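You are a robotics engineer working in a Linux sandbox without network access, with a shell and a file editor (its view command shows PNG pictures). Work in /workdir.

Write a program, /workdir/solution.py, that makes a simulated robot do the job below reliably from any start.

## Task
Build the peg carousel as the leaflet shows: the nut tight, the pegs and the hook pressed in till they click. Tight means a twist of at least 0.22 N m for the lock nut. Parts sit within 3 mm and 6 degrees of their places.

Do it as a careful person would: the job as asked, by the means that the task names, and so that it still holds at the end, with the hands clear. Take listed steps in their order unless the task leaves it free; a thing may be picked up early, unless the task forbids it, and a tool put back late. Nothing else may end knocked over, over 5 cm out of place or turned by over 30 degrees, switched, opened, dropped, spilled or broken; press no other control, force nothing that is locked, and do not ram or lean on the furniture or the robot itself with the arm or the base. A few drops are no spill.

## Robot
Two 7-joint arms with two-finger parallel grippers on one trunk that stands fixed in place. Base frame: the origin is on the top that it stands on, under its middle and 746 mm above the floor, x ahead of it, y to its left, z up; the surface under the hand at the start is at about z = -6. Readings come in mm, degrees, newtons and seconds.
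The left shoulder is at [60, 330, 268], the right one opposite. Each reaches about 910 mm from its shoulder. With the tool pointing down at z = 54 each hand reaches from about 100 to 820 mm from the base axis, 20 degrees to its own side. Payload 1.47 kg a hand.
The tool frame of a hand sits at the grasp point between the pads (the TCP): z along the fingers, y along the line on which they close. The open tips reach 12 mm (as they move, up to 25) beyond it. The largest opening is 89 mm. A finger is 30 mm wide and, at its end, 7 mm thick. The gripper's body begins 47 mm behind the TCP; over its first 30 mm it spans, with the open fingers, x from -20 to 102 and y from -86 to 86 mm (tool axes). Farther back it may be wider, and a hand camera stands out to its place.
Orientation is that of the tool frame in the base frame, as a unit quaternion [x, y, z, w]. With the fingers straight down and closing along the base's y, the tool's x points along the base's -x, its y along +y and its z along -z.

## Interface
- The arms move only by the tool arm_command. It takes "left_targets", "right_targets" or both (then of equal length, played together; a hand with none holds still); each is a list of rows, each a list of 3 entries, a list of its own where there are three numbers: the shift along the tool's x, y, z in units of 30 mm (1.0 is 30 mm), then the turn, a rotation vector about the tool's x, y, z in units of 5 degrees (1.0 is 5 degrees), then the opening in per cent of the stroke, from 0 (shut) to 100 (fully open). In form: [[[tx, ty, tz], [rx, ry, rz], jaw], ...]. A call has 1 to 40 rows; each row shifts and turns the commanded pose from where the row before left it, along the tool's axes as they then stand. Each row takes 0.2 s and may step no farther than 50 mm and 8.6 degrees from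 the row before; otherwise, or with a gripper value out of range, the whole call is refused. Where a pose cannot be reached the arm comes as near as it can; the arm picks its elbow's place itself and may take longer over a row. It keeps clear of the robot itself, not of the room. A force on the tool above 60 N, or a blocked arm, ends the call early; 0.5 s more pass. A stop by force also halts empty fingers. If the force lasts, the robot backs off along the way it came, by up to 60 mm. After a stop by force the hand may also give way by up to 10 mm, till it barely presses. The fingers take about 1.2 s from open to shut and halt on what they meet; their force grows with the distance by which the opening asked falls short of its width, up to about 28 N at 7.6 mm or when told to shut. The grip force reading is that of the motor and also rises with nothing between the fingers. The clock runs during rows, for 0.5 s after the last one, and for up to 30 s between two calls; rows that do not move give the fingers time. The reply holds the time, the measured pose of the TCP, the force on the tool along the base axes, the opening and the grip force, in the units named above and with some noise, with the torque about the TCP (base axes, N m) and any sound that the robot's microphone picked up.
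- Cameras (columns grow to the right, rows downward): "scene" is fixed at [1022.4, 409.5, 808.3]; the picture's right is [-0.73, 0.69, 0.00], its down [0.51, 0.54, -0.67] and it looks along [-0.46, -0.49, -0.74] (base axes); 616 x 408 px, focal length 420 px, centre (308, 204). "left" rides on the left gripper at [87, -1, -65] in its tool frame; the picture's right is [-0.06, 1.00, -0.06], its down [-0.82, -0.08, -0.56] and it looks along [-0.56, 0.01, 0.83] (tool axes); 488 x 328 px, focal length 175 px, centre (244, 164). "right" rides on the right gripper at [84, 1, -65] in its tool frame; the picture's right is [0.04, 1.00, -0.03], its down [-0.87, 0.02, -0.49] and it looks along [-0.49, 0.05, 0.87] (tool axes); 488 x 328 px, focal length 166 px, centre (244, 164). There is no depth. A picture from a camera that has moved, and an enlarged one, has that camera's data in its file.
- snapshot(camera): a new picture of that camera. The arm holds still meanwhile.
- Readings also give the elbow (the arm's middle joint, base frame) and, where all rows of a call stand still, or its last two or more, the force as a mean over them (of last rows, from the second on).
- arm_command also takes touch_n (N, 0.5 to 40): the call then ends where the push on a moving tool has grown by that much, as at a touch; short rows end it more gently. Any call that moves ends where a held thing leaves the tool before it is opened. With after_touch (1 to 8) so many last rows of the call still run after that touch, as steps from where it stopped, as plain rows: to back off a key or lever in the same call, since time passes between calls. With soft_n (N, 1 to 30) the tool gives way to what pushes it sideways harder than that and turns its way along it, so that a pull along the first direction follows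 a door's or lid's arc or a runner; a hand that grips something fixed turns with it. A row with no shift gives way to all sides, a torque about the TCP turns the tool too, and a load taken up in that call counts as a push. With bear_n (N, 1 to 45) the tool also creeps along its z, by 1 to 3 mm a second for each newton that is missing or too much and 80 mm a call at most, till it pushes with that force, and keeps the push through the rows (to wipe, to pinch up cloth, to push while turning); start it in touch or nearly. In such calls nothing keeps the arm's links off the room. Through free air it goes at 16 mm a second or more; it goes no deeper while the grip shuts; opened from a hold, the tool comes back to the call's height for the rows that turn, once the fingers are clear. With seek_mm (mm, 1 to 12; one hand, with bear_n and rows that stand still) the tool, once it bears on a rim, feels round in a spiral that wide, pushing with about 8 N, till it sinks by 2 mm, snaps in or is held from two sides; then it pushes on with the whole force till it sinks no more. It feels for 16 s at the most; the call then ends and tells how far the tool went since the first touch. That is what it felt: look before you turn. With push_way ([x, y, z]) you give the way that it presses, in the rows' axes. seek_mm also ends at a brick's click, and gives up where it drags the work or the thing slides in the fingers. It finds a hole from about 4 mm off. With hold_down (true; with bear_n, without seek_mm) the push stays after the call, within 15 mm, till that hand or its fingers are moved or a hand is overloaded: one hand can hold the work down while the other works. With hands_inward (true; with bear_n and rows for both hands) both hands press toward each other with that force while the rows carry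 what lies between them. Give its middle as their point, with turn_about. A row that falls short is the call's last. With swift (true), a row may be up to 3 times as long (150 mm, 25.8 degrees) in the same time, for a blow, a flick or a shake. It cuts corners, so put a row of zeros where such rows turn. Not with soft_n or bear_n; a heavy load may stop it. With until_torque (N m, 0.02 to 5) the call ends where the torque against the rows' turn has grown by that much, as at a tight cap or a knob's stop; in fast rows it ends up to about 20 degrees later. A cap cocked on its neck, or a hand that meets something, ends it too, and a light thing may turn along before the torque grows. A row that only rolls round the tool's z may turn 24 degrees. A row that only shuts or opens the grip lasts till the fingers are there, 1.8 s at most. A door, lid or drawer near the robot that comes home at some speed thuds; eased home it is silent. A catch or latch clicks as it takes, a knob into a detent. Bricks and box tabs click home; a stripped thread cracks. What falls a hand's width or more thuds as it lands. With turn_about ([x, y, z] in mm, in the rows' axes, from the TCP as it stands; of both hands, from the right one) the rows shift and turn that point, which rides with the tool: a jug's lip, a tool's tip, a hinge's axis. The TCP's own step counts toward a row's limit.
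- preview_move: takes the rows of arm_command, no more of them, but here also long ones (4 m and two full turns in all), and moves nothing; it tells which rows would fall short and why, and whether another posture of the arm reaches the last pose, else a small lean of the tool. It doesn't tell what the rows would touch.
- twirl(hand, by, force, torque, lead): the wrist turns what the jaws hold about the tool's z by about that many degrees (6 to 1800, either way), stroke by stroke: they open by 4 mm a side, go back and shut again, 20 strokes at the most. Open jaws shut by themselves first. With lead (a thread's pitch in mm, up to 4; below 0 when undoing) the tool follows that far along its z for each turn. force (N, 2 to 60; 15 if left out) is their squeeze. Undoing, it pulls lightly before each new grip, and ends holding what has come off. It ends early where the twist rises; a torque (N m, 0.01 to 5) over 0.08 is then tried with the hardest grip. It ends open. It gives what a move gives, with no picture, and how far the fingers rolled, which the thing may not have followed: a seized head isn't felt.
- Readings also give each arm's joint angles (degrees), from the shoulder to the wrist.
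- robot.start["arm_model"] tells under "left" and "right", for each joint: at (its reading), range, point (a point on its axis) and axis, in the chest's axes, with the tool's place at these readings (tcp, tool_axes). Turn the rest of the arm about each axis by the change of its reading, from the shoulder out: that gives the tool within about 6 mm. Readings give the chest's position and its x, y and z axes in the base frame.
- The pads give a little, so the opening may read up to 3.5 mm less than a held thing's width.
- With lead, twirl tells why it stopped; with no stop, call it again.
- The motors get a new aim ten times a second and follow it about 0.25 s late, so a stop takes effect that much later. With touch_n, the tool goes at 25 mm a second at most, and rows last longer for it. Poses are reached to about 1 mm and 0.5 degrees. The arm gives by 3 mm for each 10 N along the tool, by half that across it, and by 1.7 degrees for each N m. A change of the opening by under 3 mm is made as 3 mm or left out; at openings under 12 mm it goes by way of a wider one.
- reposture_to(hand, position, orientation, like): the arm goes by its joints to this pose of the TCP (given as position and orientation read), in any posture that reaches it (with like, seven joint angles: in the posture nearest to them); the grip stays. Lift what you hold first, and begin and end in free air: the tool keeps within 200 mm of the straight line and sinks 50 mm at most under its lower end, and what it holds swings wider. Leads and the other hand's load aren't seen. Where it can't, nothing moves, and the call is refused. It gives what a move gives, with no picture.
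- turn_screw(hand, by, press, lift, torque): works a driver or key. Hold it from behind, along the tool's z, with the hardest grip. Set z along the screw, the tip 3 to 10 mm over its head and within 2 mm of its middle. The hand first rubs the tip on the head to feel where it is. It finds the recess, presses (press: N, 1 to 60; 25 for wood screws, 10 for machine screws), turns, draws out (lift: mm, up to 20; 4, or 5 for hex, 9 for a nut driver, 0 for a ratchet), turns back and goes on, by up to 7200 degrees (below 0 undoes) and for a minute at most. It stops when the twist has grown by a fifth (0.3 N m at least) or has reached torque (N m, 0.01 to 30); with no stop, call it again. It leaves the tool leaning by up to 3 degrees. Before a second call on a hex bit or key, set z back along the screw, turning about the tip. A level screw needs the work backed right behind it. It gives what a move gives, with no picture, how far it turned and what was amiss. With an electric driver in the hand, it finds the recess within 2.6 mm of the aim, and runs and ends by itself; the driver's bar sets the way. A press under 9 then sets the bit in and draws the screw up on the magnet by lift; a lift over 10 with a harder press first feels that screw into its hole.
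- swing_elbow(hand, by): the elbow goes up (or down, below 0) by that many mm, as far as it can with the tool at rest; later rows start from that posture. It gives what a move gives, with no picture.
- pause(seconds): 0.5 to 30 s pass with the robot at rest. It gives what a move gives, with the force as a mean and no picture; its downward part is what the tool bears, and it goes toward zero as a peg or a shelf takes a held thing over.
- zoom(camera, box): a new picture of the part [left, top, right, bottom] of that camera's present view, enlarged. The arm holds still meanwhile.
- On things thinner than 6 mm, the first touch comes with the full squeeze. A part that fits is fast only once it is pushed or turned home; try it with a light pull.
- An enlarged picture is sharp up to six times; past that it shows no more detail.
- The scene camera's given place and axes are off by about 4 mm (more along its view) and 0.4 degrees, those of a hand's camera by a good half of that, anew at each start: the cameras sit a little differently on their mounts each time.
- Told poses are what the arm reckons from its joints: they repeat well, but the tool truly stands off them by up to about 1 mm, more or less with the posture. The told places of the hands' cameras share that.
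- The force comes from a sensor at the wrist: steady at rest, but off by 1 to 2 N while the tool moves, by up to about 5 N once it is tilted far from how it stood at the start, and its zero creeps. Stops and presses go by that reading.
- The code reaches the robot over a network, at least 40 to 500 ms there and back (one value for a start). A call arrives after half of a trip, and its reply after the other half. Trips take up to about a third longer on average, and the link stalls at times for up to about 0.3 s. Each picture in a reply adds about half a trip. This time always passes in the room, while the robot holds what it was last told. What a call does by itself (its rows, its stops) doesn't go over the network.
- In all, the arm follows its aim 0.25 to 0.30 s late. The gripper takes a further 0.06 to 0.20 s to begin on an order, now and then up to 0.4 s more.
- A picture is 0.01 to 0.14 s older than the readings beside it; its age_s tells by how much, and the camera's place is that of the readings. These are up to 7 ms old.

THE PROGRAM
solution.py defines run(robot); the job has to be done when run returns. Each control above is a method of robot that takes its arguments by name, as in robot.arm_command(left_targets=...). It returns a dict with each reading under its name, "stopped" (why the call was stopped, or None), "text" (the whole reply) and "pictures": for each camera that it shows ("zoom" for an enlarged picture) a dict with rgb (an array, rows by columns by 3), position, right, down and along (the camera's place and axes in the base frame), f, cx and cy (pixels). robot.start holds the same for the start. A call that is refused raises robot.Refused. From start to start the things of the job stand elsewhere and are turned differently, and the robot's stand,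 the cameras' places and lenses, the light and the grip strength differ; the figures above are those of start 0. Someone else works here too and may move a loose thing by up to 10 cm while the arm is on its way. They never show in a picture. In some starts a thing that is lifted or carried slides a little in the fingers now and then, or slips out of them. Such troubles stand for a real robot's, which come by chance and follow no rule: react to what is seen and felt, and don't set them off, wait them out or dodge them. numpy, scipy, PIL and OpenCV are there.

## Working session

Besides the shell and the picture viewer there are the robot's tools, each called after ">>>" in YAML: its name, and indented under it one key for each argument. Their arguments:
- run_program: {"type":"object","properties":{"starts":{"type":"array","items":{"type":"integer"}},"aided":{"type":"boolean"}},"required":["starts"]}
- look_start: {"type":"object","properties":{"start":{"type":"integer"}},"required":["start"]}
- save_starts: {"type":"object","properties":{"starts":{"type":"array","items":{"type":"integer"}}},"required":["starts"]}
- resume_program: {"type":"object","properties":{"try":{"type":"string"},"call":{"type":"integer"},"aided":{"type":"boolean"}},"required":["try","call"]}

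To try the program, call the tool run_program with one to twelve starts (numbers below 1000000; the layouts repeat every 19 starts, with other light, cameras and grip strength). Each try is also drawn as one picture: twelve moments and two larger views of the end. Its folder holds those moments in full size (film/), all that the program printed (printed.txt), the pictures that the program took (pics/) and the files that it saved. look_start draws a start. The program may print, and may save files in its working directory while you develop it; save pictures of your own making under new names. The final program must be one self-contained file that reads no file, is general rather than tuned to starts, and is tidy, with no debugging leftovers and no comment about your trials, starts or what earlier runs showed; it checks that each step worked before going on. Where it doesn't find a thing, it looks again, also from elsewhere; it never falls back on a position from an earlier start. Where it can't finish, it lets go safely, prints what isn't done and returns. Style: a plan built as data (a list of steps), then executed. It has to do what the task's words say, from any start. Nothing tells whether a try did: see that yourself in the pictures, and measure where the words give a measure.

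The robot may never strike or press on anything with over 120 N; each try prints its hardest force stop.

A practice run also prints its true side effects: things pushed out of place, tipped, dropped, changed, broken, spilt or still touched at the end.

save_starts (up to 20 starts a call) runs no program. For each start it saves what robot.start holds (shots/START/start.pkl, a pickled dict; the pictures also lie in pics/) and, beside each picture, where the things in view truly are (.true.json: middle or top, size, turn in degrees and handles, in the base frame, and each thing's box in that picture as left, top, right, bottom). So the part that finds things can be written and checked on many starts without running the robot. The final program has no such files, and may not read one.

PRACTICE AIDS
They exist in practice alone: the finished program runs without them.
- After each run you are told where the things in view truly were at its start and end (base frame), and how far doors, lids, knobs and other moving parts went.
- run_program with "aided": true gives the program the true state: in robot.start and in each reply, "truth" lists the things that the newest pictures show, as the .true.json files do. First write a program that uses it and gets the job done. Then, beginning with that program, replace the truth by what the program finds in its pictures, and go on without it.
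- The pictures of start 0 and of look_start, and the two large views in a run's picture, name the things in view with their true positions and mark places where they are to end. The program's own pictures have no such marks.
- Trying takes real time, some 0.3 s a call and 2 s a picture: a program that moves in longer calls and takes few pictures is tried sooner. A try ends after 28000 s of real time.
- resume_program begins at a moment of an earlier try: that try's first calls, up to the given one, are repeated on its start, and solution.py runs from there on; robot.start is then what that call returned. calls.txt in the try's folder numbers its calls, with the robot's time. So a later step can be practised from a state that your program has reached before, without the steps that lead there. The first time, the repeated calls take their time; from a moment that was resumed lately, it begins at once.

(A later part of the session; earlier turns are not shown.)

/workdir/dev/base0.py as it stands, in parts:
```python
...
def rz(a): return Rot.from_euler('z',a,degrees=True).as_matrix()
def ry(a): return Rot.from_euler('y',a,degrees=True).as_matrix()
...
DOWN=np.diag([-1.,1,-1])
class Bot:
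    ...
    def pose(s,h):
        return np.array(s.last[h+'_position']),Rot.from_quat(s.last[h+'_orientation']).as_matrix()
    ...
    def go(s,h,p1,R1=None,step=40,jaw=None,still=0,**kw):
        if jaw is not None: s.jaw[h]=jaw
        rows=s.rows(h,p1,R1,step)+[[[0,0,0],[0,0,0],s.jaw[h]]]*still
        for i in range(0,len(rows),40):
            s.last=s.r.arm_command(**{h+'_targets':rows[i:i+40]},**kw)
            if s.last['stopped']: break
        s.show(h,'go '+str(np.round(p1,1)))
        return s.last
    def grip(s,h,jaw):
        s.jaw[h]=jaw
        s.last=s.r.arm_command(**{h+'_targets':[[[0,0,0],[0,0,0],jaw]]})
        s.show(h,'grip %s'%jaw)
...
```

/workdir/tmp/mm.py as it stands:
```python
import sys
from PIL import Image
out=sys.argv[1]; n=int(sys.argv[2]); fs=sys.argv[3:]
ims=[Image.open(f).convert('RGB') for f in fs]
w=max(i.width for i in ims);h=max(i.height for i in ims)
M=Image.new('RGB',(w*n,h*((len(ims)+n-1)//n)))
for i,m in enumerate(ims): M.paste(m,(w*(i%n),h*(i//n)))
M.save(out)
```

View /workdir/tmp/a.png

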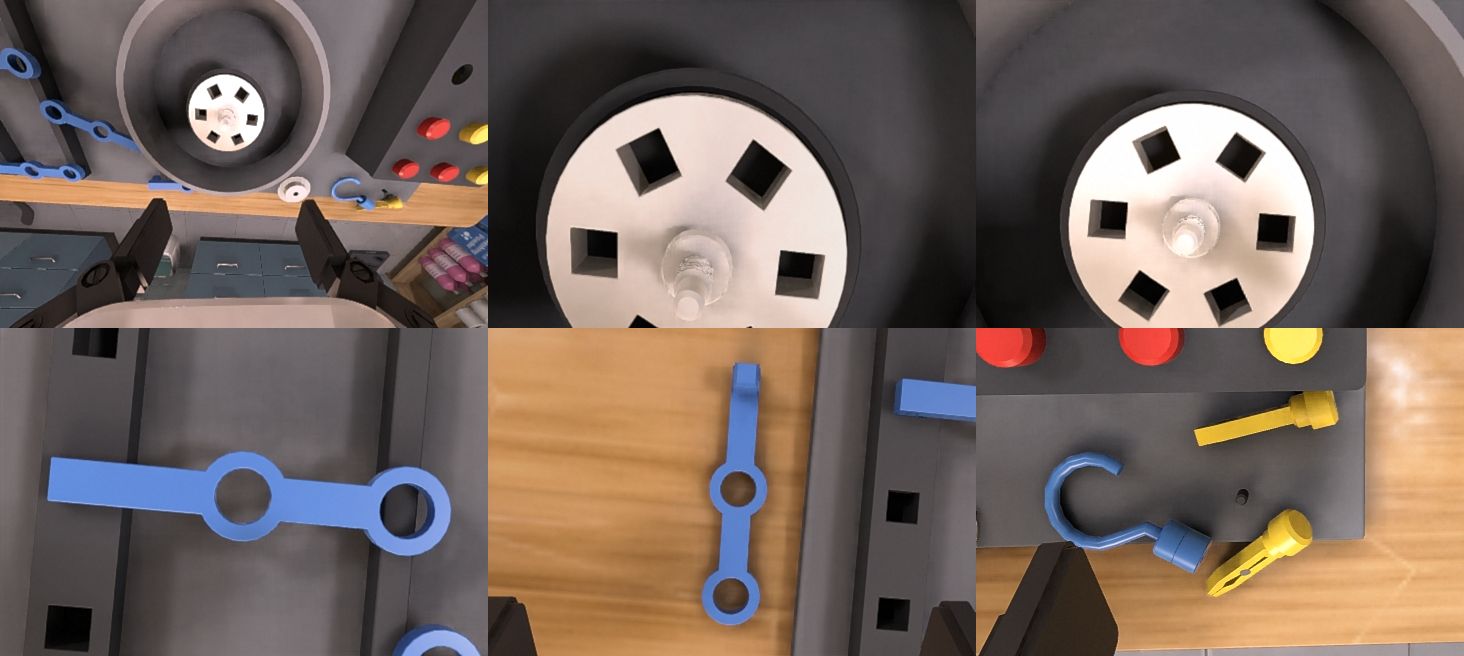

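View /workdir/tmp/b.png

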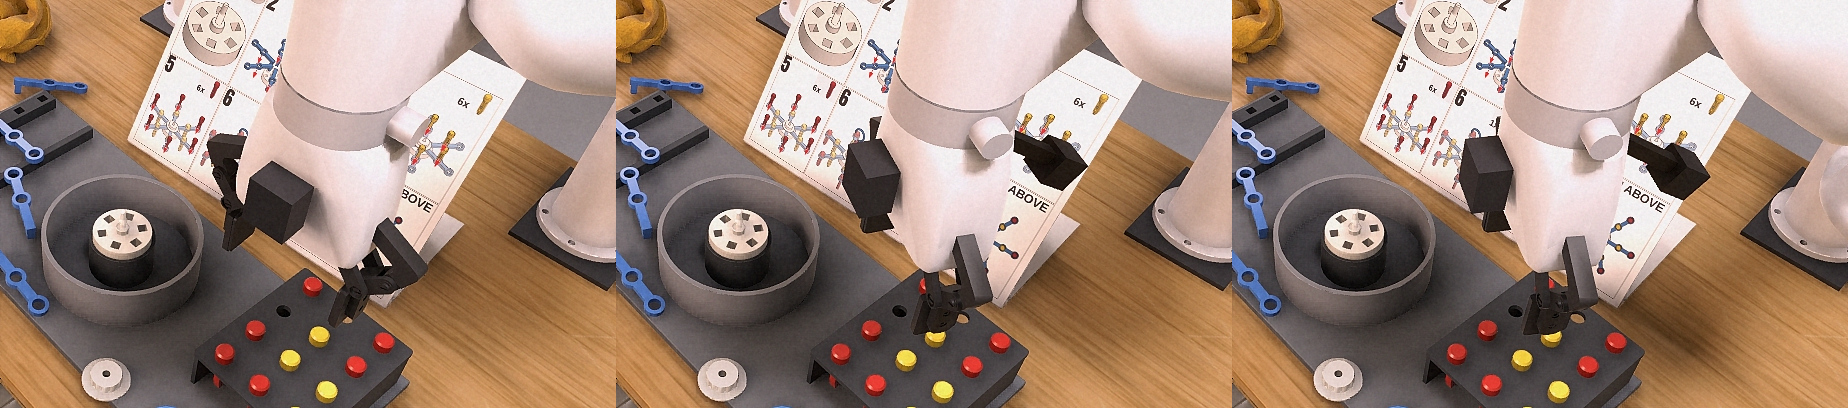

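```bash
cd /workdir; cat >> dev/base0.py <<'E'
def skew(a): return np.array([[0,-a[2],a[1]],[a[2],0,-a[0]],[-a[1],a[0],0.]])
def frame(p=(0,0,0),R=np.eye(3)):
    T=np.eye(4); T[:3,:3]=R; T[:3,3]=p; return T
class Kin:
    def __init__(s,start,h):
        m=start['arm_model'][h]; C=np.array(start['chest axes']).T; c=np.array(start['chest position'])
        s.at=np.radians(m['at']); s.lo,s.hi=np.radians(m['range']).T
        s.pt=np.array(m['point'])@C.T+c; ax=np.array(m['axis'])@C.T; s.ax=ax/np.linalg.norm(ax,axis=1)[:,None]
        s.T0=frame(start[h+'_position'],Rot.from_quat(start[h+'_orientation']).as_matrix())
        s.K=[skew(a) for a in s.ax]
    def fk(s,Q):
        n=len(Q); R=np.tile(np.eye(3),(n,1,1)); t=np.zeros((n,3)); P=np.zeros((n,7,3)); A=np.zeros((n,7,3))
        for j in range(7):
            P[:,j]=R@s.pt[j]+t; A[:,j]=R@s.ax[j]
            a=(Q[:,j]-s.at[j])[:,None,None]
            R=R@(np.eye(3)+np.sin(a)*s.K[j]+(1-np.cos(a))*(s.K[j]@s.K[j]))
            t=P[:,j]-R@s.pt[j]
        T=np.tile(np.eye(4),(n,1,1)); T[:,:3,:3]=R; T[:,:3,3]=t
        return T@s.T0,P,A
    def ik(s,G,seed=None,it=40):
        G=np.array(G).reshape(-1,4,4); n=len(G)
        if seed is None:
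            w=G[:,:3,3]-247*G[:,:3,2]-s.pt[0]
            Q=np.tile(np.radians([0,10,0,80,0,70,0.]),(n,1)); Q[:,0]=np.arctan2(w[:,1],w[:,0])*s.ax[0,2]
            T=s.fk(Q)[0]; D=T[:,:3,:3].transpose(0,2,1)@G[:,:3,:3]
            Q[:,6]=np.arctan2(D[:,1,0]-D[:,0,1],D[:,0,0]+D[:,1,1])*np.sign(s.ax[6]@s.T0[:3,2])
        else: Q=np.array(seed,float).reshape(-1,7)*np.ones((n,1))
        for i in range(it):
            T,P,A=s.fk(Q)
            e=np.c_[(G[:,:3,3]-T[:,:3,3])/300,Rot.from_matrix(G[:,:3,:3]@T[:,:3,:3].transpose(0,2,1)).as_rotvec()]
            J=np.concatenate([np.cross(A,T[:,None,:3,3]-P)/300,A],2)
            z=-Q*np.array([0,0,.3,0,.1,0,0])*(seed is None and i<it-10)
            e2=e-np.einsum('njk,nj->nk',J,z)
            d=z+np.einsum('njk,nk->nj',J,np.linalg.solve(J.transpose(0,2,1)@J+2e-3*np.eye(6),e2[...,None])[...,0])
            Q=Q+d/np.maximum(1,np.abs(d).max(1)/.3)[:,None]
            Q[:,6]=(Q[:,6]+np.pi)%(2*np.pi)-np.pi
            Q[:,:6]=np.clip(Q[:,:6],s.lo[:6],s.hi[:6])
        return Q,np.linalg.norm(e,axis=1)*300
def camT(c): return frame(c['position'],np.c_[c['right'],c['down'],c['along']])
class Bot2(Bot):
    def __init__(s,robot,start=None):
        super().__init__(robot); st=start or robot.start
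        s.kin={h:Kin(st,h) for h in ('left','right')}
        s.mount={h:np.linalg.inv(s.kin[h].T0)@camT(st['pictures'][h]) for h in s.kin}
        s.f={h:st['pictures'][h]['f'] for h in s.kin}; s.sc=st['pictures']['scene']
    def jump(s,h,p,R):
        Q,e=s.kin[h].ik(frame(p,R))
        if e[0]>1: print('no ik',p,e); return False
        try:
            s.last=s.r.reposture_to(hand=h,position=[float(x) for x in p],orientation=Rot.from_matrix(R).as_quat().tolist(),like=np.degrees(Q[0]).tolist())
        except s.r.Refused as ex:
            print('refused',ex,np.degrees(Q[0]).round()); return False
        print('jump',np.round(p),np.degrees(Q[0]).round(),s.last[h+'_joint angles'],s.last['time'],s.last['stopped'],np.round(s.pose(h)[0]-p,1)); return True
    def zoom_at(s,cam,P,k):
        if cam=='scene': T=camT(s.sc); f=s.sc['f']; W,H=616,408
        else: T=frame(*s.pose(cam))@s.mount[cam]; f=s.f[cam]; W,H=488,328
        d=T[:3,:3].T@(np.array(P)-T[:3,3])
        u=np.clip(W/2+f*d[0]/d[2],W/2/k,W-W/2/k); v=np.clip(H/2+f*d[1]/d[2],H/2/k,H-H/2/k)
        return s.r.zoom(camera=cam,box=[float(x) for x in (u-W/2/k,v-H/2/k,u+W/2/k,v+H/2/k)])
    def view(s,h,P,yaw,tilt,local,k):
        R=rz(yaw)@DOWN@ry(tilt)
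        p=np.array(P)-R@np.array(local)
        cur=s.pose(h)[0]
        if cur[2]<170: s.go(h,[cur[0],cur[1],180])
        if s.jump(h,[p[0],p[1],max(p[2],180)],R):
            if p[2]<180: s.go(h,p,R); print('   ',s.last[h+'_joint angles'])
            return s.zoom_at(h,P,k)
E
python3 - <<'E'
import sys; sys.path.insert(0,'dev')
from base0 import *
import json
st=pickle.load(open('shots/0/start.pkl','rb'))
for h in ('left','right'):
    k=Kin(st,h)
    print(k.fk(np.radians([[0,0,0,90,0,90,0]]))[0][0].round(1)); print(k.fk(np.radians([[0,0,0,90,0,90,0]]))[1][0].round(1))
    for yaw in (0,90,180,270):
        Q,e=k.ik(frame([530,-30,150],rz(yaw)@DOWN)); print(h,yaw,np.degrees(Q).round(),e.round(2))
print(Kin(st,'right').fk(np.radians([[33.1, 57.2, -19.1, 44.6, 26.4, 108.2, -159.3]]))[0][0].round(2))
def back(f,u,v,z):
    c=json.load(open(f)); T=camT(c); d=T[:3,:3]@[(u-c['cx'])/c['f'],(v-c['cy'])/c['f'],1]; return (T[:3,3]+d*(z-T[2,3])/d[2]).round(1)
for z in (50,60,70): print(back('runs/005_start0/pics/007_right.json',226,114,z),back('shots/0/pics/000_scene.json',324,209,z))
print(back('shots/0/pics/000_scene.json',316,282,8),back('shots/0/pics/000_scene.json',348,312,8))
print(open('runs/005_start0/pics/009_zoom.json').read())
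E
```

```text
[[  1.   -0.   -0.  531.3]
 [ -0.   -1.    0.  330.1]
 [ -0.   -0.   -1.  391.8]
 [  0.    0.    0.    1. ]]
[[ 60.1 330.1 267.9]
 [ 60.1 330.1 267.9]
 [ 60.1 330.1 560.9]
 [112.7 330.1 560.9]
 [455.1 330.1 638.5]
 [455.1 330.1 638.5]
 [531.1 330.  541.4]]
left 0 [[  37.   28.   -0.   93.   -0.   60. -143.]] [0.]
left 90 [[ 37.  27.   0.  93.   0.  59. -53.]] [0.]
left 180 [[37. 27.  0. 93.  0. 59. 37.]] [0.]
left 270 [[ 38.  27.  -0.  93.  -0.  59. 128.]] [0.]
[[   1.    -0.     0.   531.1]
 [  -0.    -1.     0.  -329.8]
 [   0.    -0.    -1.   391.5]
 [   0.     0.     0.     1. ]]
[[  60.1 -329.9  267.9]
 [  60.1 -329.9  267.9]
 [  60.1 -329.9  560.9]
 [ 112.6 -329.9  561. ]
 [ 455.1 -329.9  638.5]
 [ 455.1 -329.9  638.5]
 [ 531.1 -329.9  541.4]]
right 0 [[  33.   21.    0.  103.    0.   56. -147.]] [0.]
right 90 [[ 33.  21.   0. 103.   0.  56. 122.]] [0.]
right 180 [[ 33.  21.  -0. 103.  -0.  56.  33.]] [0.]
right 270 [[ 33.  21.  -0. 103.  -0.  56. -57.]] [0.]
[[-8.7000e-01  1.0000e-02 -5.0000e-01  5.5997e+02]
 [ 1.0000e-02  1.0000e+00  0.0000e+00 -3.0510e+01]
 [ 5.0000e-01 -0.0000e+00 -8.7000e-01  1.4973e+02]
 [ 0.0000e+00  0.0000e+00  0.0000e+00  1.0000e+00]]
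[545.6 -38.8  50. ] [534.5 -49.4  50. ]
[543.3 -38.2  60. ] [541.  -43.4  60. ]
[541.  -37.6  70. ] [547.4 -37.3  70. ]
[671.6  64.8   8. ] [673.4 162.4   8. ]
{"position": [507.4, -28.3, 216.8], "right": [-0.045, 0.9984, 0.0329], "down": [0.8697, 0.0229, 0.493], "along": [0.4915, 0.0508, -0.8694], "f": 663.3, "cx": 278.8, "cy": 450.8, "age_s": 0.093}
```

```bash
cd /workdir; cat dev/base0.py > solution.py; cat >> solution.py <<'E'
def run(robot):
    b=Bot2(robot)
    H=[543,-39,65]
    b.jump('left',[400,430,300],rz(180)@DOWN)
    for yaw,tilt in ((215,0),(120,0),(300,0),(60,0),(215,25),(215,-30),(260,-35)):
        b.view('right',H,yaw,tilt,[5,0,85],4)
    b.view('right',[543,-39,80],260,-45,[-20,0,85],6)
    b.view('right',[538,-400,5],270,-35,[-20,0,85],3)
    b.view('right',[538,-400,5],180,-35,[-20,0,85],4)
    b.view('right',[538,-400,5],90,20,[20,0,60],2.5)
    b.view('right',[520,-290,20],180,20,[40,0,180],2)
    b.jump('right',[400,-430,300],rz(180)@DOWN)
    for j in (100,70,45,25,0):
        b.grip('right',j)
        b.zoom_at('right',np.array([400,-430,290]),2)
    for yaw,tilt in ((145,0),(60,0),(240,0),(300,0),(145,25),(145,-30)):
        b.view('left',H,yaw,tilt,[5,0,85],4)
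    N=[668,62,15]
    b.view('left',N,180,0,[20,0,70],6)
    b.view('left',N,180,-20,[-60,0,70],6)
    b.view('left',[680,165,10],180,20,[40,0,70],3.5)
    b.view('left',[704,224,8],180,20,[40,0,70],4)
    b.view('left',[704,224,8],230,0,[0,0,70],5)
    b.view('left',[635,237,14],180,20,[30,0,110],5)
    b.view('left',[680,175,10],270,-20,[-20,0,70],5)
    b.view('left',[530,210,65],180,20,[40,0,180],2)
    b.view('left',[600,210,35],180,-20,[-50,0,110],2.5)
    b.jump('left',[400,430,300],rz(180)@DOWN)
    b.zoom_at('scene',[520,-30,20],1.5)
E
```

```text
(no output)
```

>>> run_program:
  starts: [0]

```text
start 0: the program ran to its end; ended at 153 s after 99 calls; force stops 0; side effects: none; picture: runs/006_start0/film.png
truly, at the start (base frame, mm): carousel arm middle [629.0, -293.0, 20.0], turned 86.0 degrees; carousel arm middle [657.0, -101.0, 11.0], turned 84.0 degrees; carousel arm middle [572.0, -192.0, 19.0], turned -118.0 degrees; carousel arm middle [503.0, -284.0, 20.0], turned 86.0 degrees; carousel arm middle [374.0, -357.0, 0.0], turned 136.0 degrees; carousel arm middle [538.0, -400.0, 5.0], turned -3.0 degrees; hanging peg middle [704.0, 224.0, 8.0], turned 49.0 degrees; hanging peg middle [548.0, 209.0, 45.0], turned 79.0 degrees; hanging peg middle [635.0, 237.0, 14.0], turned -80.0 degrees; hanging peg middle [552.0, 257.0, 45.0], turned 139.0 degrees; hanging peg middle [598.0, 253.0, 45.0], turned 70.0 degrees; hanging peg middle [502.0, 212.0, 45.0], turned 84.0 degrees; hanging peg middle [506.0, 260.0, 45.0], turned -81.0 degrees; hanging peg middle [453.0, 168.0, 45.0], turned 89.0 degrees; hanging peg middle [594.0, 205.0, 45.0], turned 45.0 degrees; hanging peg middle [545.0, 161.0, 45.0], turned -171.0 degrees
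truly, at the end (base frame, mm): carousel arm middle [629.0, -293.0, 20.0], turned 86.0 degrees; carousel arm middle [657.0, -101.0, 11.0], turned 84.0 degrees; carousel arm middle [572.0, -192.0, 19.0], turned -118.0 degrees; carousel arm middle [503.0, -284.0, 20.0], turned 86.0 degrees; carousel arm middle [374.0, -357.0, 0.0], turned 136.0 degrees; carousel arm middle [538.0, -400.0, 5.0], turned -3.0 degrees; hanging peg middle [704.0, 224.0, 8.0], turned 49.0 degrees; hanging peg middle [548.0, 209.0, 45.0], turned 79.0 degrees; hanging peg middle [635.0, 237.0, 14.0], turned -80.0 degrees; hanging peg middle [552.0, 257.0, 45.0], turned 139.0 degrees; hanging peg middle [598.0, 253.0, 45.0], turned 70.0 degrees; hanging peg middle [503.0, 212.0, 45.0], turned 84.0 degrees; hanging peg middle [506.0, 260.0, 45.0], turned -81.0 degrees; hanging peg middle [453.0, 168.0, 45.0], turned 89.0 degrees; hanging peg middle [593.0, 205.0, 45.0], turned 45.0 degrees; hanging peg middle [545.0, 161.0, 45.0], turned -171.0 degrees
, -0.2, 71.5, 0.1, 70.6, 24.4] 115.5 None [ 0.4  0.4 -0.1]
go [648.  62.  85.] t 117.1 [647.4, 61.3, 84.5] F [0.3, -0.6, 0.0] w 88.8 0.2 None None
    [24.6, 42.9, 0.0, 79.0, 0.1, 58.0, 24.5]
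go [647.4  61.3 180. ] t 119.2 [647.6, 61.4, 180.2] F [0.3, -0.7, 0.1] w 88.8 0.0 None None
no ik [np.float64(748.3229672799513), np.float64(61.99999999999999), 180] [98.28926518]
jump [618. 165. 180.] [ 19.  13.  -1. 116. -11.  32.  26.] [19.3, 12.6, -1.5, 116.2, -10.8, 32.7, 25.9] 121.1 None [-0.1 -0.1  0.3]
go [618.5 165.   62.1] t 122.6 [621.2, 168.5, 79.2] F [-8.4, 6.8, 26.7] w 90.4 2.9 None None
    [22.5, 23.8, -6.0, 119.2, -16.3, 18.9, 32.6]
go [621.2 168.5 180. ] t 124.6 [618.3, 167.2, 161.9] F [-0.1, -0.5, -0.7] w 88.8 0.1 None None
jump [642. 224. 180.] [ 12.  14.  -1. 115.  -7.  32.  16.] [13.0, 14.0, -1.9, 114.6, -6.2, 31.9, 16.0] 125.9 None [-0.1 -0.8 -0.4]
go [642.5 224.   60.1] t 127.4 [643.2, 225.2, 61.3] F [0.3, -0.7, -0.3] w 88.8 0.1 None None
    [13.6, 26.9, -3.4, 118.4, -8.5, 15.2, 18.8]
go [643.2 225.2 180. ] t 129.3 [642.2, 224.8, 178.8] F [0.2, -0.3, -0.4] w 88.8 0.0 None None
jump [704. 224. 180.] [ 9. 39. -0. 69. -0. 72. 59.] [9.6, 39.6, -0.6, 68.6, 0.5, 71.7, 59.2] 131.3 None [0.3 0.2 0.1]
go [704. 224.  78.] t 133.6 [704.1, 224.0, 78.7] F [0.1, -0.3, 0.0] w 88.8 0.0 None None
    [9.9, 45.0, -0.8, 76.5, 0.7, 58.5, 59.0]
go [704.1 224.  180. ] t 135.4 [703.5, 223.4, 179.0] F [0.1, -0.4, -0.8] w 88.8 0.0 None None
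jump [569. 237. 180.] [ 11.   1.  -0. 131.  -8.  28.  17.] [7.3, 1.2, 3.9, 131.1, -8.4, 28.4, 18.1] 138.5 None [ 0.3 -0.1 -0.6]
go [569.2 237.  107.1] t 139.8 [569.6, 237.1, 107.7] F [0.0, -0.4, 0.0] w 88.8 0.0 None None
    [7.7, 9.7, 2.5, 134.4, -13.5, 16.5, 22.1]
go [569.6 237.1 180. ] t 141.4 [568.5, 237.6, 180.1] F [-0.1, -0.6, -0.4] w 88.8 0.0 None None
jump [680. 218. 180.] [ 1. 32.  4. 82. 20. 65. 86.] [1.9, 32.6, 2.3, 82.0, 20.8, 65.5, 85.2] 143.8 None [0.7 0.4 0.3]
go [680.  217.7  68.9] t 145.4 [679.9, 217.3, 68.5] F [0.5, -0.4, 0.1] w 88.8 0.1 None None
    [2.1, 40.5, 3.0, 88.0, 23.1, 52.3, 79.9]
go [679.9 217.3 180. ] t 147.4 [679.6, 217.1, 180.0] F [0.7, -0.3, 0.4] w 88.8 0.0 None None
jump [431. 210. 220.] [ 18. -28.   2. 151.  -9.  38.  27.] [17.3, -28.0, 3.4, 151.1, -8.9, 38.3, 26.5] 149.9 None [-0.4 -0.3  0.1]
no ik [np.float64(684.606846805119), np.float64(210.0), 180] [19.68271919]
jump [400 430 300] [-16. -24.  -0. 129.   0.  76. -16.] [-15.6, -24.6, -0.7, 129.0, -0.2, 75.2, -16.4] 152.2 None [ 0.2  0.3 -0.1]
```

```bash
cd /workdir; grep -v '^go\|^   ' runs/006_start0/printed.txt | head -30 | cut -c1-170; cd runs/006_start0/pics; ls *zoom.png | tr '\n' ' '; python3 ../../../tmp/mm.py ../../../tmp/a.png 4 $(ls *zoom.png | head -16);  python3 ../../../tmp/mm.py ../../../tmp/b.png 4 $(ls *zoom.png | tail -n +17 | head -n -1 | tail -12)
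```

```text
jump [400 430 300] [-16. -24.  -0. 129.   0.  76. -16.] [-15.7, -24.1, -0.8, 128.6, -0.2, 75.7, -16.3] 3.4 None [ 0.1  0.9 -0.4]
jump [539. -42. 180.] [ 31.  19.  -0. 100.  -0.  61.  -4.] [31.0, 19.3, 0.1, 100.1, -0.2, 60.7, -3.6] 7.0 None [-0.2 -0.2  0. ]
jump [540. -35. 180.] [32. 20.  0. 99.  0. 61. 92.] [32.4, 20.2, -0.9, 98.8, 0.2, 60.9, 91.5] 12.6 None [-0.3  0.5  0.3]
jump [546. -43. 180.] [ 31.  20.  -0.  99.  -0.  61. -89.] [30.0, 20.2, 0.6, 98.9, -0.3, 60.9, -89.4] 19.8 None [-0.2 -0.1 -0.1]
jump [546. -35. 180.] [ 31.  21.   0.  98.   0.  61. 151.] [32.3, 20.9, -1.2, 97.8, 0.4, 61.2, 150.8] 28.2 None [-0.1 -0.1  0. ]
jump [510. -62. 180.] [ 31.   0.   0. 135.   5.  20.  -9.] [24.9, 0.5, 5.7, 134.6, 5.0, 20.2, -8.7] 35.0 None [ 0.4 -0.1 -0.1]
no ik [np.float64(574.266929482701), np.float64(-17.106660279541316), 180] [29.09310263]
jump [551.   5. 180.] [ 45.  67.  -6.  23. -18. 117. -43.] [44.9, 68.1, -6.5, 20.7, -17.1, 118.2, -43.6] 40.8 None [-0.4  0.  -0.2]
no ik [np.float64(555.8927194167421), np.float64(34.118245233601996), 180] [48.47494667]
jump [ 538. -335.  180.] [ 16.  10.  -2. 116. -37.  68. -58.] [16.2, 10.4, -2.4, 116.0, -36.4, 67.8, -57.8] 46.7 None [-0.6 -0.6 -0.1]
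jump [ 603. -400.  180.] [ -5.  59.  -1.  35.  -3. 121.  -7.] [-5.2, 59.2, -1.2, 34.9, -2.9, 120.7, -7.0] 52.8 None [0.1 0.2 0.3]
jump [ 538. -361.  180.] [  5.   6.  -1. 119. -23.  59. 107.] [6.5, 6.0, -2.0, 119.3, -23.5, 58.6, 107.7] 61.1 None [ 0.4 -0.1 -0.5]
jump [ 421. -290.  180.] [  6. -31.   1. 161.  -4.  30.  10.] [5.9, -30.7, 1.4, 160.8, -3.4, 29.9, 9.8] 69.6 None [-0.1 -0.1 -1. ]
jump [ 400 -430  300] [-16. -24.   0. 129.  -0.  76. -16.] [-15.9, -24.3, -0.4, 128.8, -0.3, 75.4, -15.9] 73.2 None [ 0.1 -0.5 -0.7]
grip 100 t 74.3 [400.1, -430.3, 299.1] F [0.1, 0.2, 0.0] w 88.8 0.0 None None
grip 70 t 76.6 [400.1, -430.3, 299.1] F [0.3, 0.1, -0.2] w 61.9 0.1 None None
grip 45 t 78.5 [400.1, -430.3, 299.1] F [0.3, -0.1, -0.1] w 40.0 0.2 None None
grip 25 t 80.4 [400.1, -430.3, 299.0] F [0.2, 0.1, -0.1] w 22.1 0.1 None None
grip 0 t 82.4 [400.1, -430.3, 299.0] F [0.2, 0.1, -0.2] w 0.0 22.3 None None
jump [539. -36. 180.] [37. 28.  0. 87.  0. 65.  2.] [36.7, 28.4, 1.1, 86.6, -0.5, 65.3, 2.9] 84.9 None [-0.6 -1.9 -0.4]
jump [546. -35. 180.] [ 37.  29.   0.  86.   0.  65. -83.] [37.2, 28.9, -0.4, 85.9, 0.2, 65.2, -83.5] 90.3 None [ 0.2  0.2 -0.7]
jump [540. -43. 180.] [38. 29. -0. 85. -0. 65. 98.] [38.0, 29.2, -0.2, 85.2, 0.0, 65.7, 97.9] 97.7 None [-0.4 -0.2 -0.2]
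jump [546. -43. 180.] [ 38.  30.  -0.  84.  -0.  66. 158.] [38.5, 30.0, -1.2, 84.1, 0.6, 65.9, 157.4] 102.7 None [-0.1 -0.1 -0.2]
jump [510. -16. 180.] [ 38.   8.  -0. 126.  -3.  21.   5.] [31.5, 8.0, 6.2, 125.5, -4.9, 21.7, 6.6] 110.6 None [-0.5 -0.  -0.1]
no ik [np.float64(574.266929482701), np.float64(-60.89333972045868), 180] [64.0868968]
jump [648.  62. 180.] [25. 38.  0. 72.  0. 70. 25.] [24.6, 37.9, -0.2, 71.5, 0.1, 70.6, 24.4] 115.5 None [ 0.4  0.4 -0.1]
no ik [np.float64(748.3229672799513), np.float64(61.99999999999999), 180] [98.28926518]
jump [618. 165. 180.] [ 19.  13.  -1. 116. -11.  32.  26.] [19.3, 12.6, -1.5, 116.2, -10.8, 32.7, 25.9] 121.1 None [-0.1 -0.1  0.3]
jump [642. 224. 180.] [ 12.  14.  -1. 115.  -7.  32.  16.] [13.0, 14.0, -1.9, 114.6, -6.2, 31.9, 16.0] 125.9 None [-0.1 -0.8 -0.4]
jump [704. 224. 180.] [ 9. 39. -0. 69. -0. 72. 59.] [9.6, 39.6, -0.6, 68.6, 0.5, 71.7, 59.2] 131.3 None [0.3 0.2 0.1]
005_zoom.png 010_zoom.png 015_zoom.png 020_zoom.png 025_zoom.png 030_zoom.png 035_zoom.png 040_zoom.png 045_zoom.png 050_zoom.png 054_zoom.png 056_zoom.png 059_zoom.png 061_zoom.png 063_zoom.png 067_zoom.png 072_zoom.png 077_zoom.png 082_zoom.png 087_zoom.png 092_zoom.png 096_zoom.png 101_zoom.png 106_zoom.png 111_zoom.png 115_zoom.png 119_zoom.png 121_zoom.png 
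```

View /workdir/tmp/a.png

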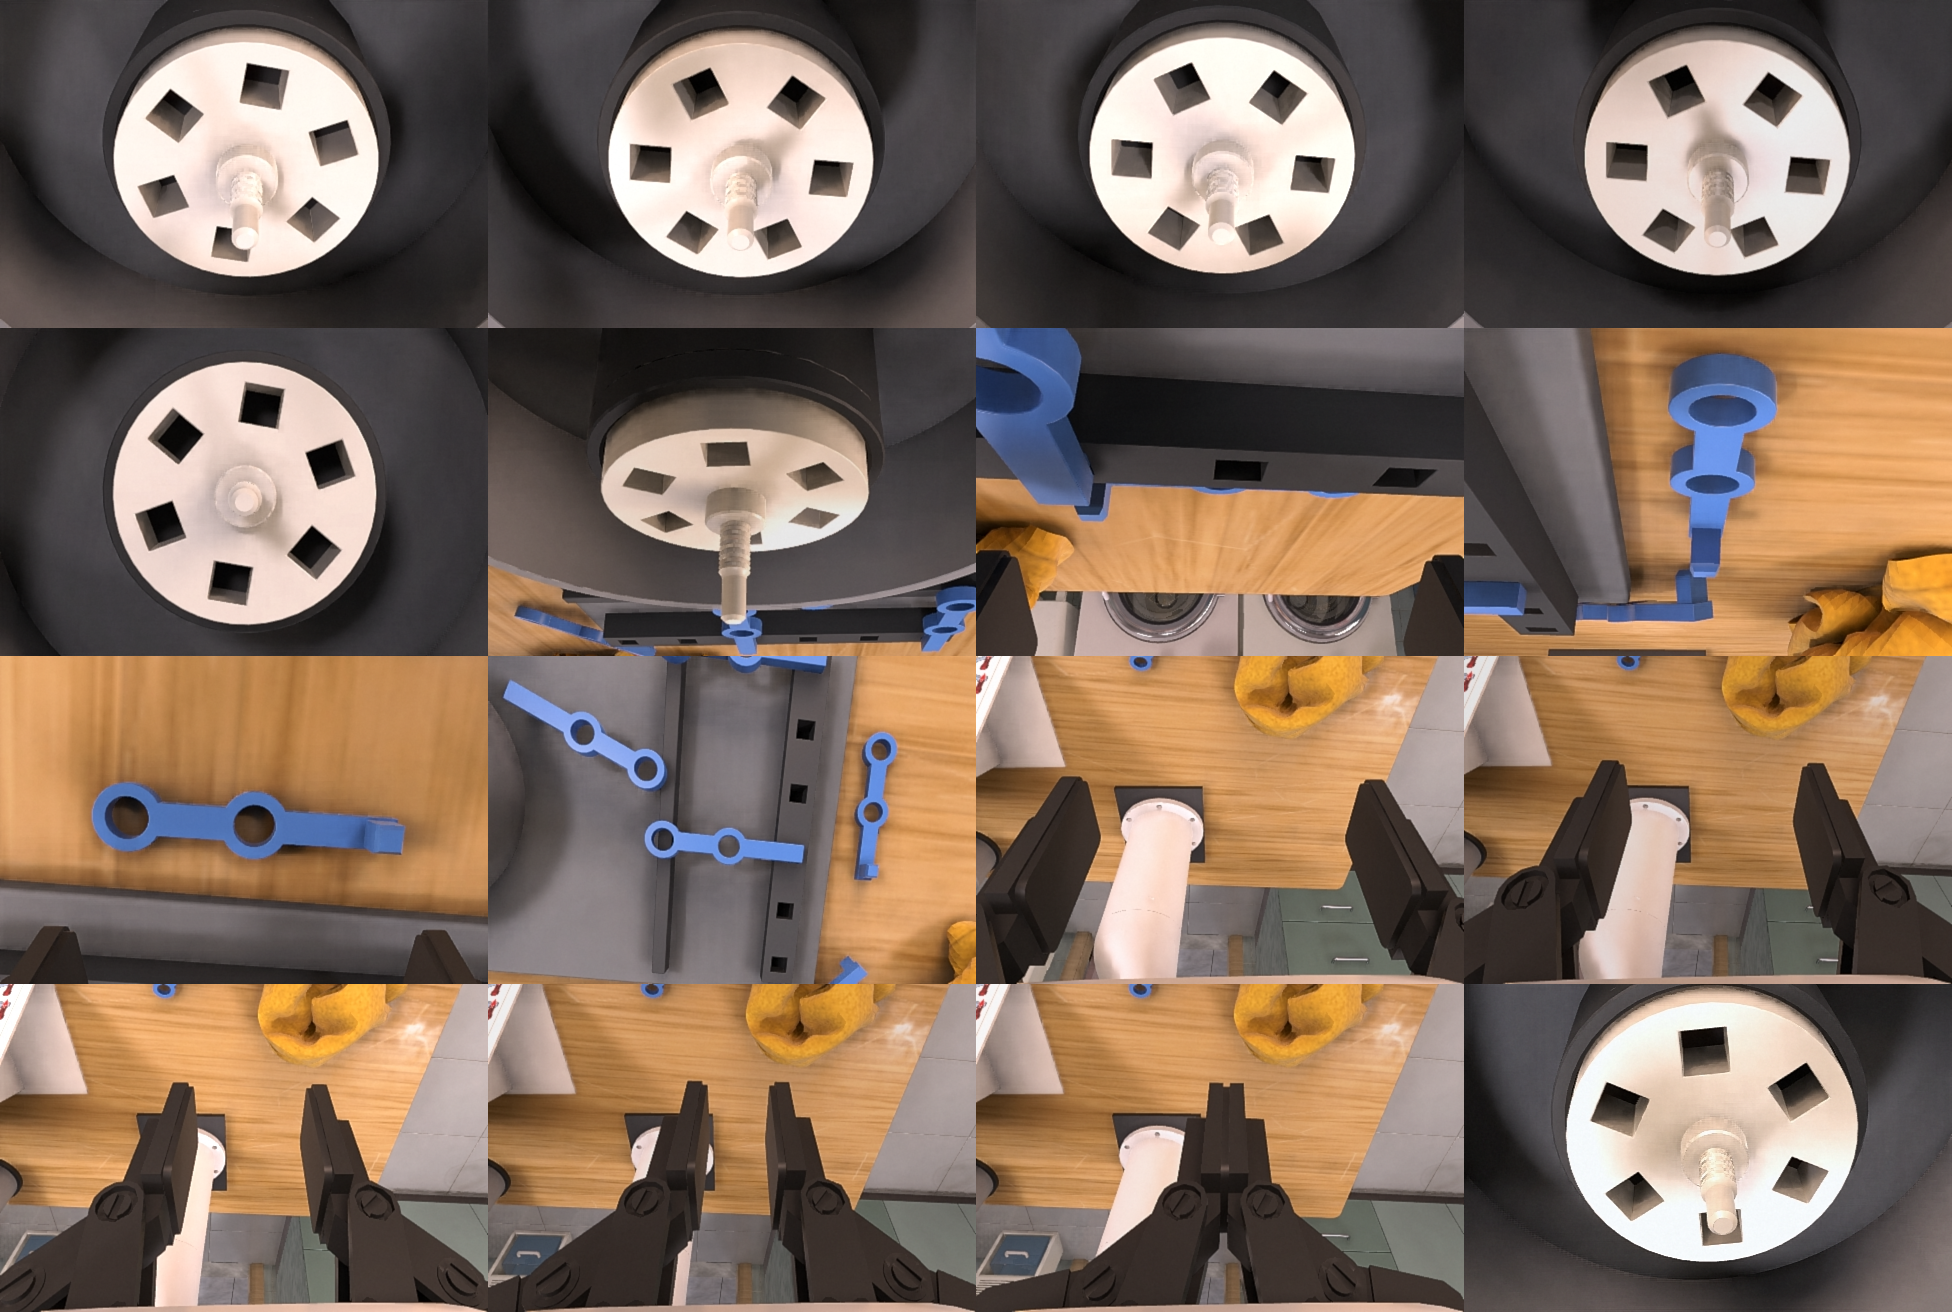

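View /workdir/tmp/b.png

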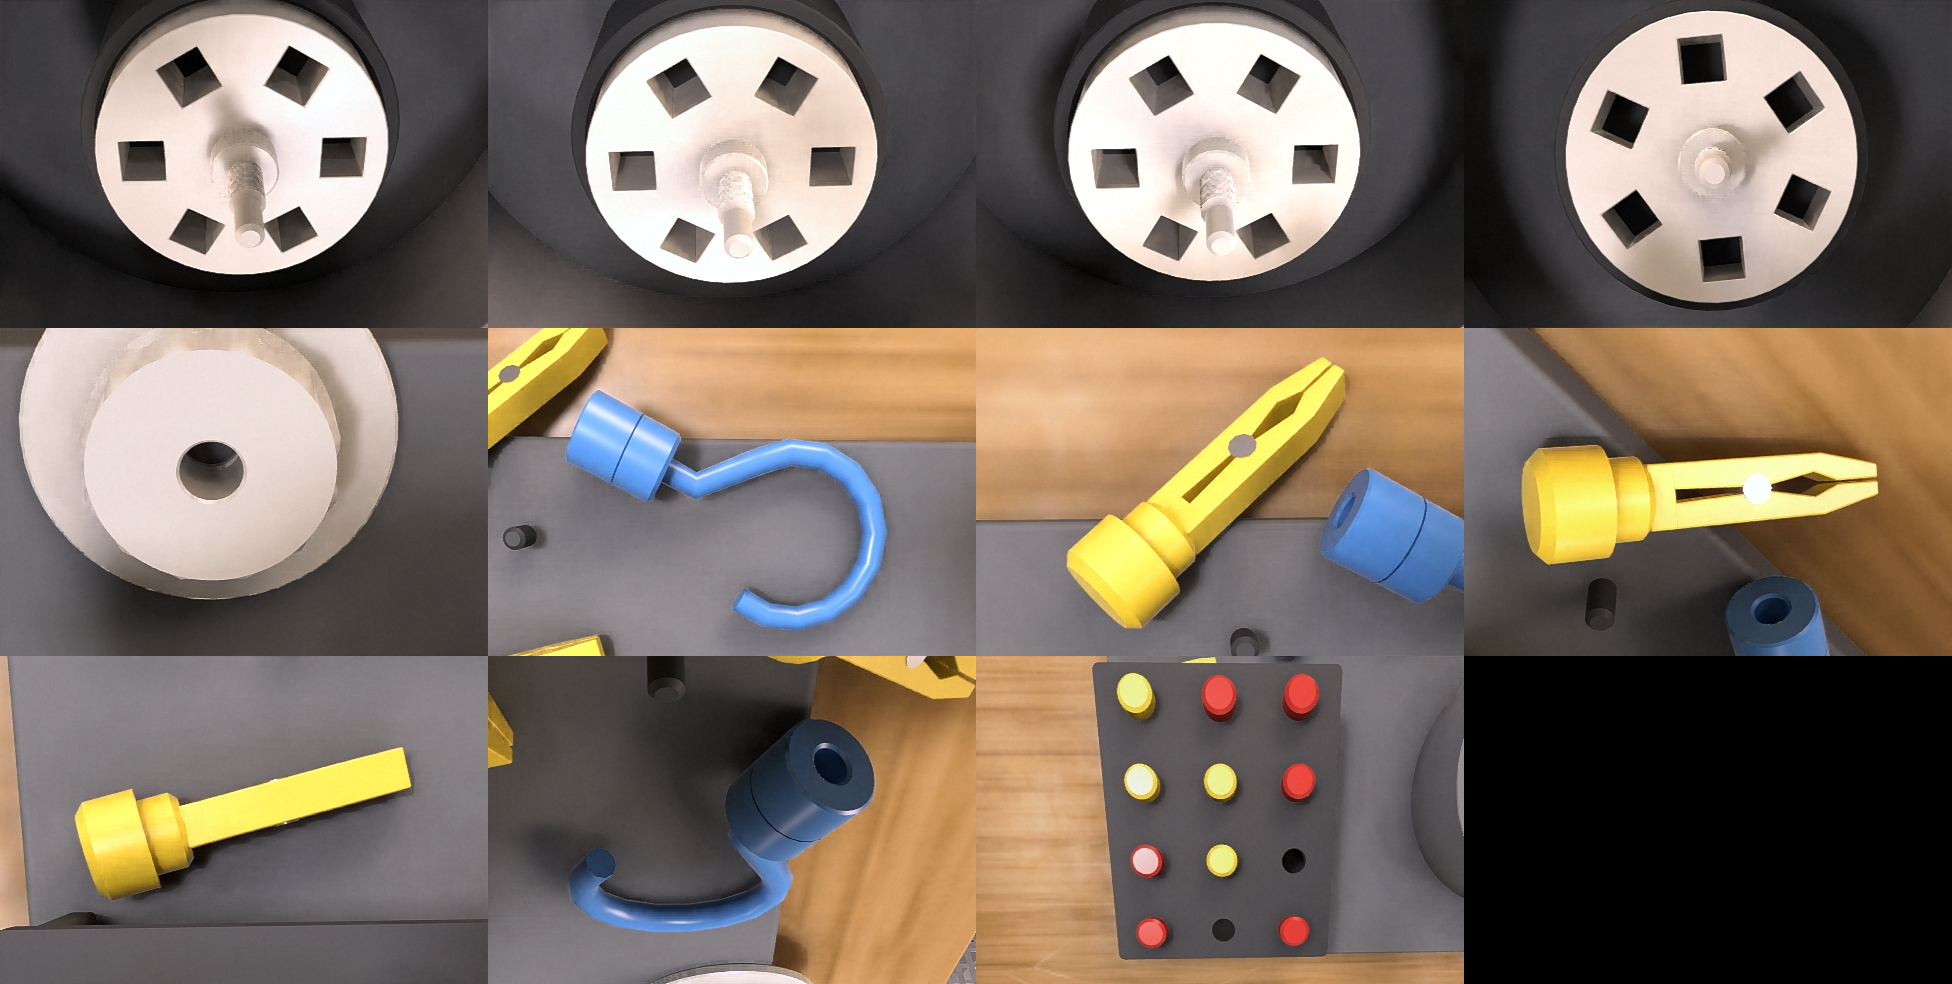

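```bash
cd /workdir; cat > dev/cal0.py <<'E'
import sys; sys.path.insert(0,'/workdir/dev')
from base0 import *
import json,cv2
from scipy.optimize import least_squares
from scipy.ndimage import map_coordinates
from PIL import Image
def load(run,n,kind='zoom'):
    c=json.load(open(f'/workdir/runs/{run}/pics/{n:03d}_{kind}.json')); c['rgb']=np.array(Image.open(f'/workdir/runs/{run}/pics/{n:03d}_{kind}.png').convert('RGB')); c['T']=camT(c)
    u,_,vt=np.linalg.svd(c['T'][:3,:3]); c['T'][:3,:3]=u@vt
    return c
def se3(v): return frame(v[:3],Rot.from_rotvec(np.radians(v[3:6])).as_matrix())
def proj(c,X,T=None):
    T=c['T'] if T is None else T
    d=(np.array(X,float)-T[:3,3])@T[:3,:3]; return d[...,:2]/d[...,2:]*c['f']+[c['cx']-.5,c['cy']-.5]
def back(c,u,v,z):
    T=c['T']; d=T[:3,:3]@[(u+.5-c['cx'])/c['f'],(v+.5-c['cy'])/c['f'],1]; return T[:3,3]+d*(z-T[2,3])/d[2]
def sock(r,a,b):
    X=[];N=[]
    for k in range(6):
        R=rz(60*k)
        for t in np.linspace(-.75,.75,7):
            for p,n in (([r+a,t*b,0],[1,0,0]),([r-a,t*b,0],[-1,0,0]),([r+t*a,b,0],[0,1,0]),([r+t*a,-b,0],[0,-1,0])):
                X.append(R@p);N.append(R@n)
    return np.array(X),np.array(N)
if __name__=='__main__':
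    V=[(0,load('006_start0',n)) for n in (5,10,15,20,25,30)]+[(1,load('006_start0',n)) for n in (67,72,77,82,87)]
    c=V[4][1]; 
    for u,v in ((262,405),(231,582)): print(back(c,u,v-328,65))
    obs=[]
    for h,c in V:
        g=c['rgb'].mean(2); m=(g>170).astype(np.uint8) if c is not V[5][1] else (g>135).astype(np.uint8)
        cs,hi=cv2.findContours(m,cv2.RETR_CCOMP,cv2.CHAIN_APPROX_NONE)
        P=np.array([back(c,*k[:,0].mean(0),65) for k,i in zip(cs,hi[0]) if i[3]>=0 and cv2.contourArea(k)>400])
        P=P[np.abs(np.linalg.norm(P[:,:2]-[543,-39],axis=1)-22)<6]
        def f(x):
            C=np.array([rz(x[2]+60*k)@[22,0,0] for k in range(6)])[:,:2]+x[:2]
            return np.linalg.norm(P[:,None,:2]-C,axis=2).min(1)
        x=least_squares(f,[543,-39,35]).x
        T=frame([x[0],x[1],65],rz(x[2])); dims=[22,5.3,5.3]
        for L in (10,6,4,3):
            X,N=sock(*dims); Xw=X@T[:3,:3].T+T[:3,3]; Tn=np.cross([0,0,1],N)@T[:3,:3].T
            p=proj(c,Xw); t=proj(c,Xw+.1*Tn)-p; n=np.c_[t[:,1],-t[:,0]]; n/=np.linalg.norm(n,axis=1)[:,None]
            n*=np.sign(((proj(c,Xw+N@T[:3,:3].T)-p)*n).sum(1))[:,None]
            s=np.arange(-L,L+.1,.5); S=p[:,None]+s[:,None]*n[:,None]
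            pr=map_coordinates(g,[S[...,1],S[...,0]],order=1); d=pr[:,2:]-pr[:,:-2]; i=d.argmax(1); ok=d.max(1)>15
            w=np.clip(d-.4*d.max(1)[:,None],0,None)*(np.abs(np.arange(d.shape[1])-i[:,None])<4); off=(w*s[1:-1]).sum(1)/(w.sum(1)+1e-9)
            q=p+off[:,None]*n
            def f(x):
                T2=T@se3(x); X=sock(*x[6:])[0]
                return ((proj(c,X@T2[:3,:3].T+T2[:3,3])-q)*n).sum(1)[ok]
            r=least_squares(lambda y:f(np.r_[y[:6],22,y[6:]]),[0]*6+dims[1:],loss='cauchy',f_scale=.5,diff_step=None); T=T@se3(r.x); dims=[22,*r.x[6:]]
        print(h,T[:3,3].round(2),Rot.from_matrix(T[:3,:3]).as_euler('xyz',degrees=True).round(2),np.round(dims,2),np.median(np.abs(r.fun)).round(2),ok.sum())
        good=ok.copy(); good[ok]=np.abs(r.fun)<.7
        obs.append((h,c,q,n,good))
    def F(x):
        T=frame(x[:3],rz(x[3])); X=sock(*x[4:7])[0]; Xw=X@T[:3,:3].T+T[:3,3]; out=[]
        for i,(h,c,q,n,ok) in enumerate(obs):
            Tc=c['T']@se3(x[7+6*h:13+6*h])@se3(x[19+6*i:25+6*i])
            out.append(((proj(c,Xw,Tc)-q)*n).sum(1)[ok]/.4); out.append(x[19+6*i:25+6*i]/[.3,.3,.3,.05,.05,.05])
        out.append(x[7:19]/([2.5]*3+[.25]*3+[2.5]*3+[.25]*3))
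        return np.concatenate(out)
    r=least_squares(F,np.r_[543,-39,65,35,22,5.3,5.3,np.zeros(12+6*len(obs))])
    sd=np.sqrt(np.diag(np.linalg.inv(r.jac.T@r.jac)))
    np.set_printoptions(suppress=True,linewidth=150)
    print(r.x[:7].round(2),sd[:7].round(2)); print(r.x[7:19].reshape(2,6).round(2),sd[7:19].round(2)); print(r.x[19:].reshape(-1,6).round(2))
    np.save('/workdir/tmp/cal0.npy',r.x[:19])
E
python3 dev/cal0.py
```

```text
[562.6091589  -30.40988692  65.        ]
[521.25775266 -50.70923511  65.        ]
0 [544.42 -38.44  72.4 ] [2.000e-02 6.000e-02 2.606e+01] [22.    4.85  4.86] 0.1 161
0 [542.06 -41.34  72.9 ] [-0.08  0.05 26.1 ] [22.    4.83  4.85] 0.1 168
0 [542.08 -35.87  72.93] [ 0.16 -0.16 26.12] [22.    4.84  4.84] 0.08 168
0 [539.82 -39.91  72.79] [ 0.13  0.2  26.11] [22.    4.86  4.87] 0.12 168
0 [541.99 -40.21  73.42] [ 0.06 -0.54 26.07] [22.    4.81  4.83] 0.09 168
0 [544.59 -33.16  70.14] [ 0.21  0.04 26.04] [22.    4.86  4.86] 0.11 152
1 [548.78 -44.19  79.01] [ 0.12 -0.06 25.92] [22.    4.86  4.87] 0.12 163
1 [538.84 -46.62  79.3 ] [-7.000e-02 -1.000e-02  2.594e+01] [22.    4.89  4.9 ] 0.09 168
1 [546.45 -33.23  79.34] [ 0.16  0.   25.89] [22.    4.88  4.89] 0.09 168
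1 [538.51 -33.42  78.92] [ 0.05  0.12 25.9 ] [22.    4.87  4.88] 0.1 168
1 [542.81 -40.36  69.55] [-0.89 -0.83 25.94] [22.    3.54  5.24] 0.13 144
[542.29 -39.26  64.79  25.85  22.62   4.92   5.02] [0.1  0.1  0.41 0.1  0.25 0.05 0.05]
[[-0.84 -2.16  3.55 -0.12 -0.16  0.18]
 [-0.49 -1.44 10.6  -0.16  0.05  0.11]] [0.26 0.27 1.76 0.04 0.08 0.08 0.23 0.3  1.7  0.05 0.07 0.09]
[[ 0.48  0.16 -0.22  0.02  0.04  0.01]
 [-0.05 -0.53 -0.23  0.04 -0.01  0.  ]
 [-0.28  0.49  0.4  -0.03 -0.04 -0.01]
 [-0.5  -0.4  -0.22  0.03 -0.06 -0.03]
 [ 0.44  0.4   0.32 -0.04  0.04  0.02]
 [-0.09 -0.16 -0.   -0.01  0.02  0.02]
 [-0.21  0.36  1.49  0.04 -0.03  0.01]
 [ 0.63 -0.03  1.71  0.04  0.03  0.02]
 [-0.48 -0.56  1.21  0.06 -0.01 -0.01]
 [ 0.35 -0.64  0.69  0.07  0.03 -0.  ]
 [-0.29  0.85 -4.96 -0.21 -0.   -0.01]]
```

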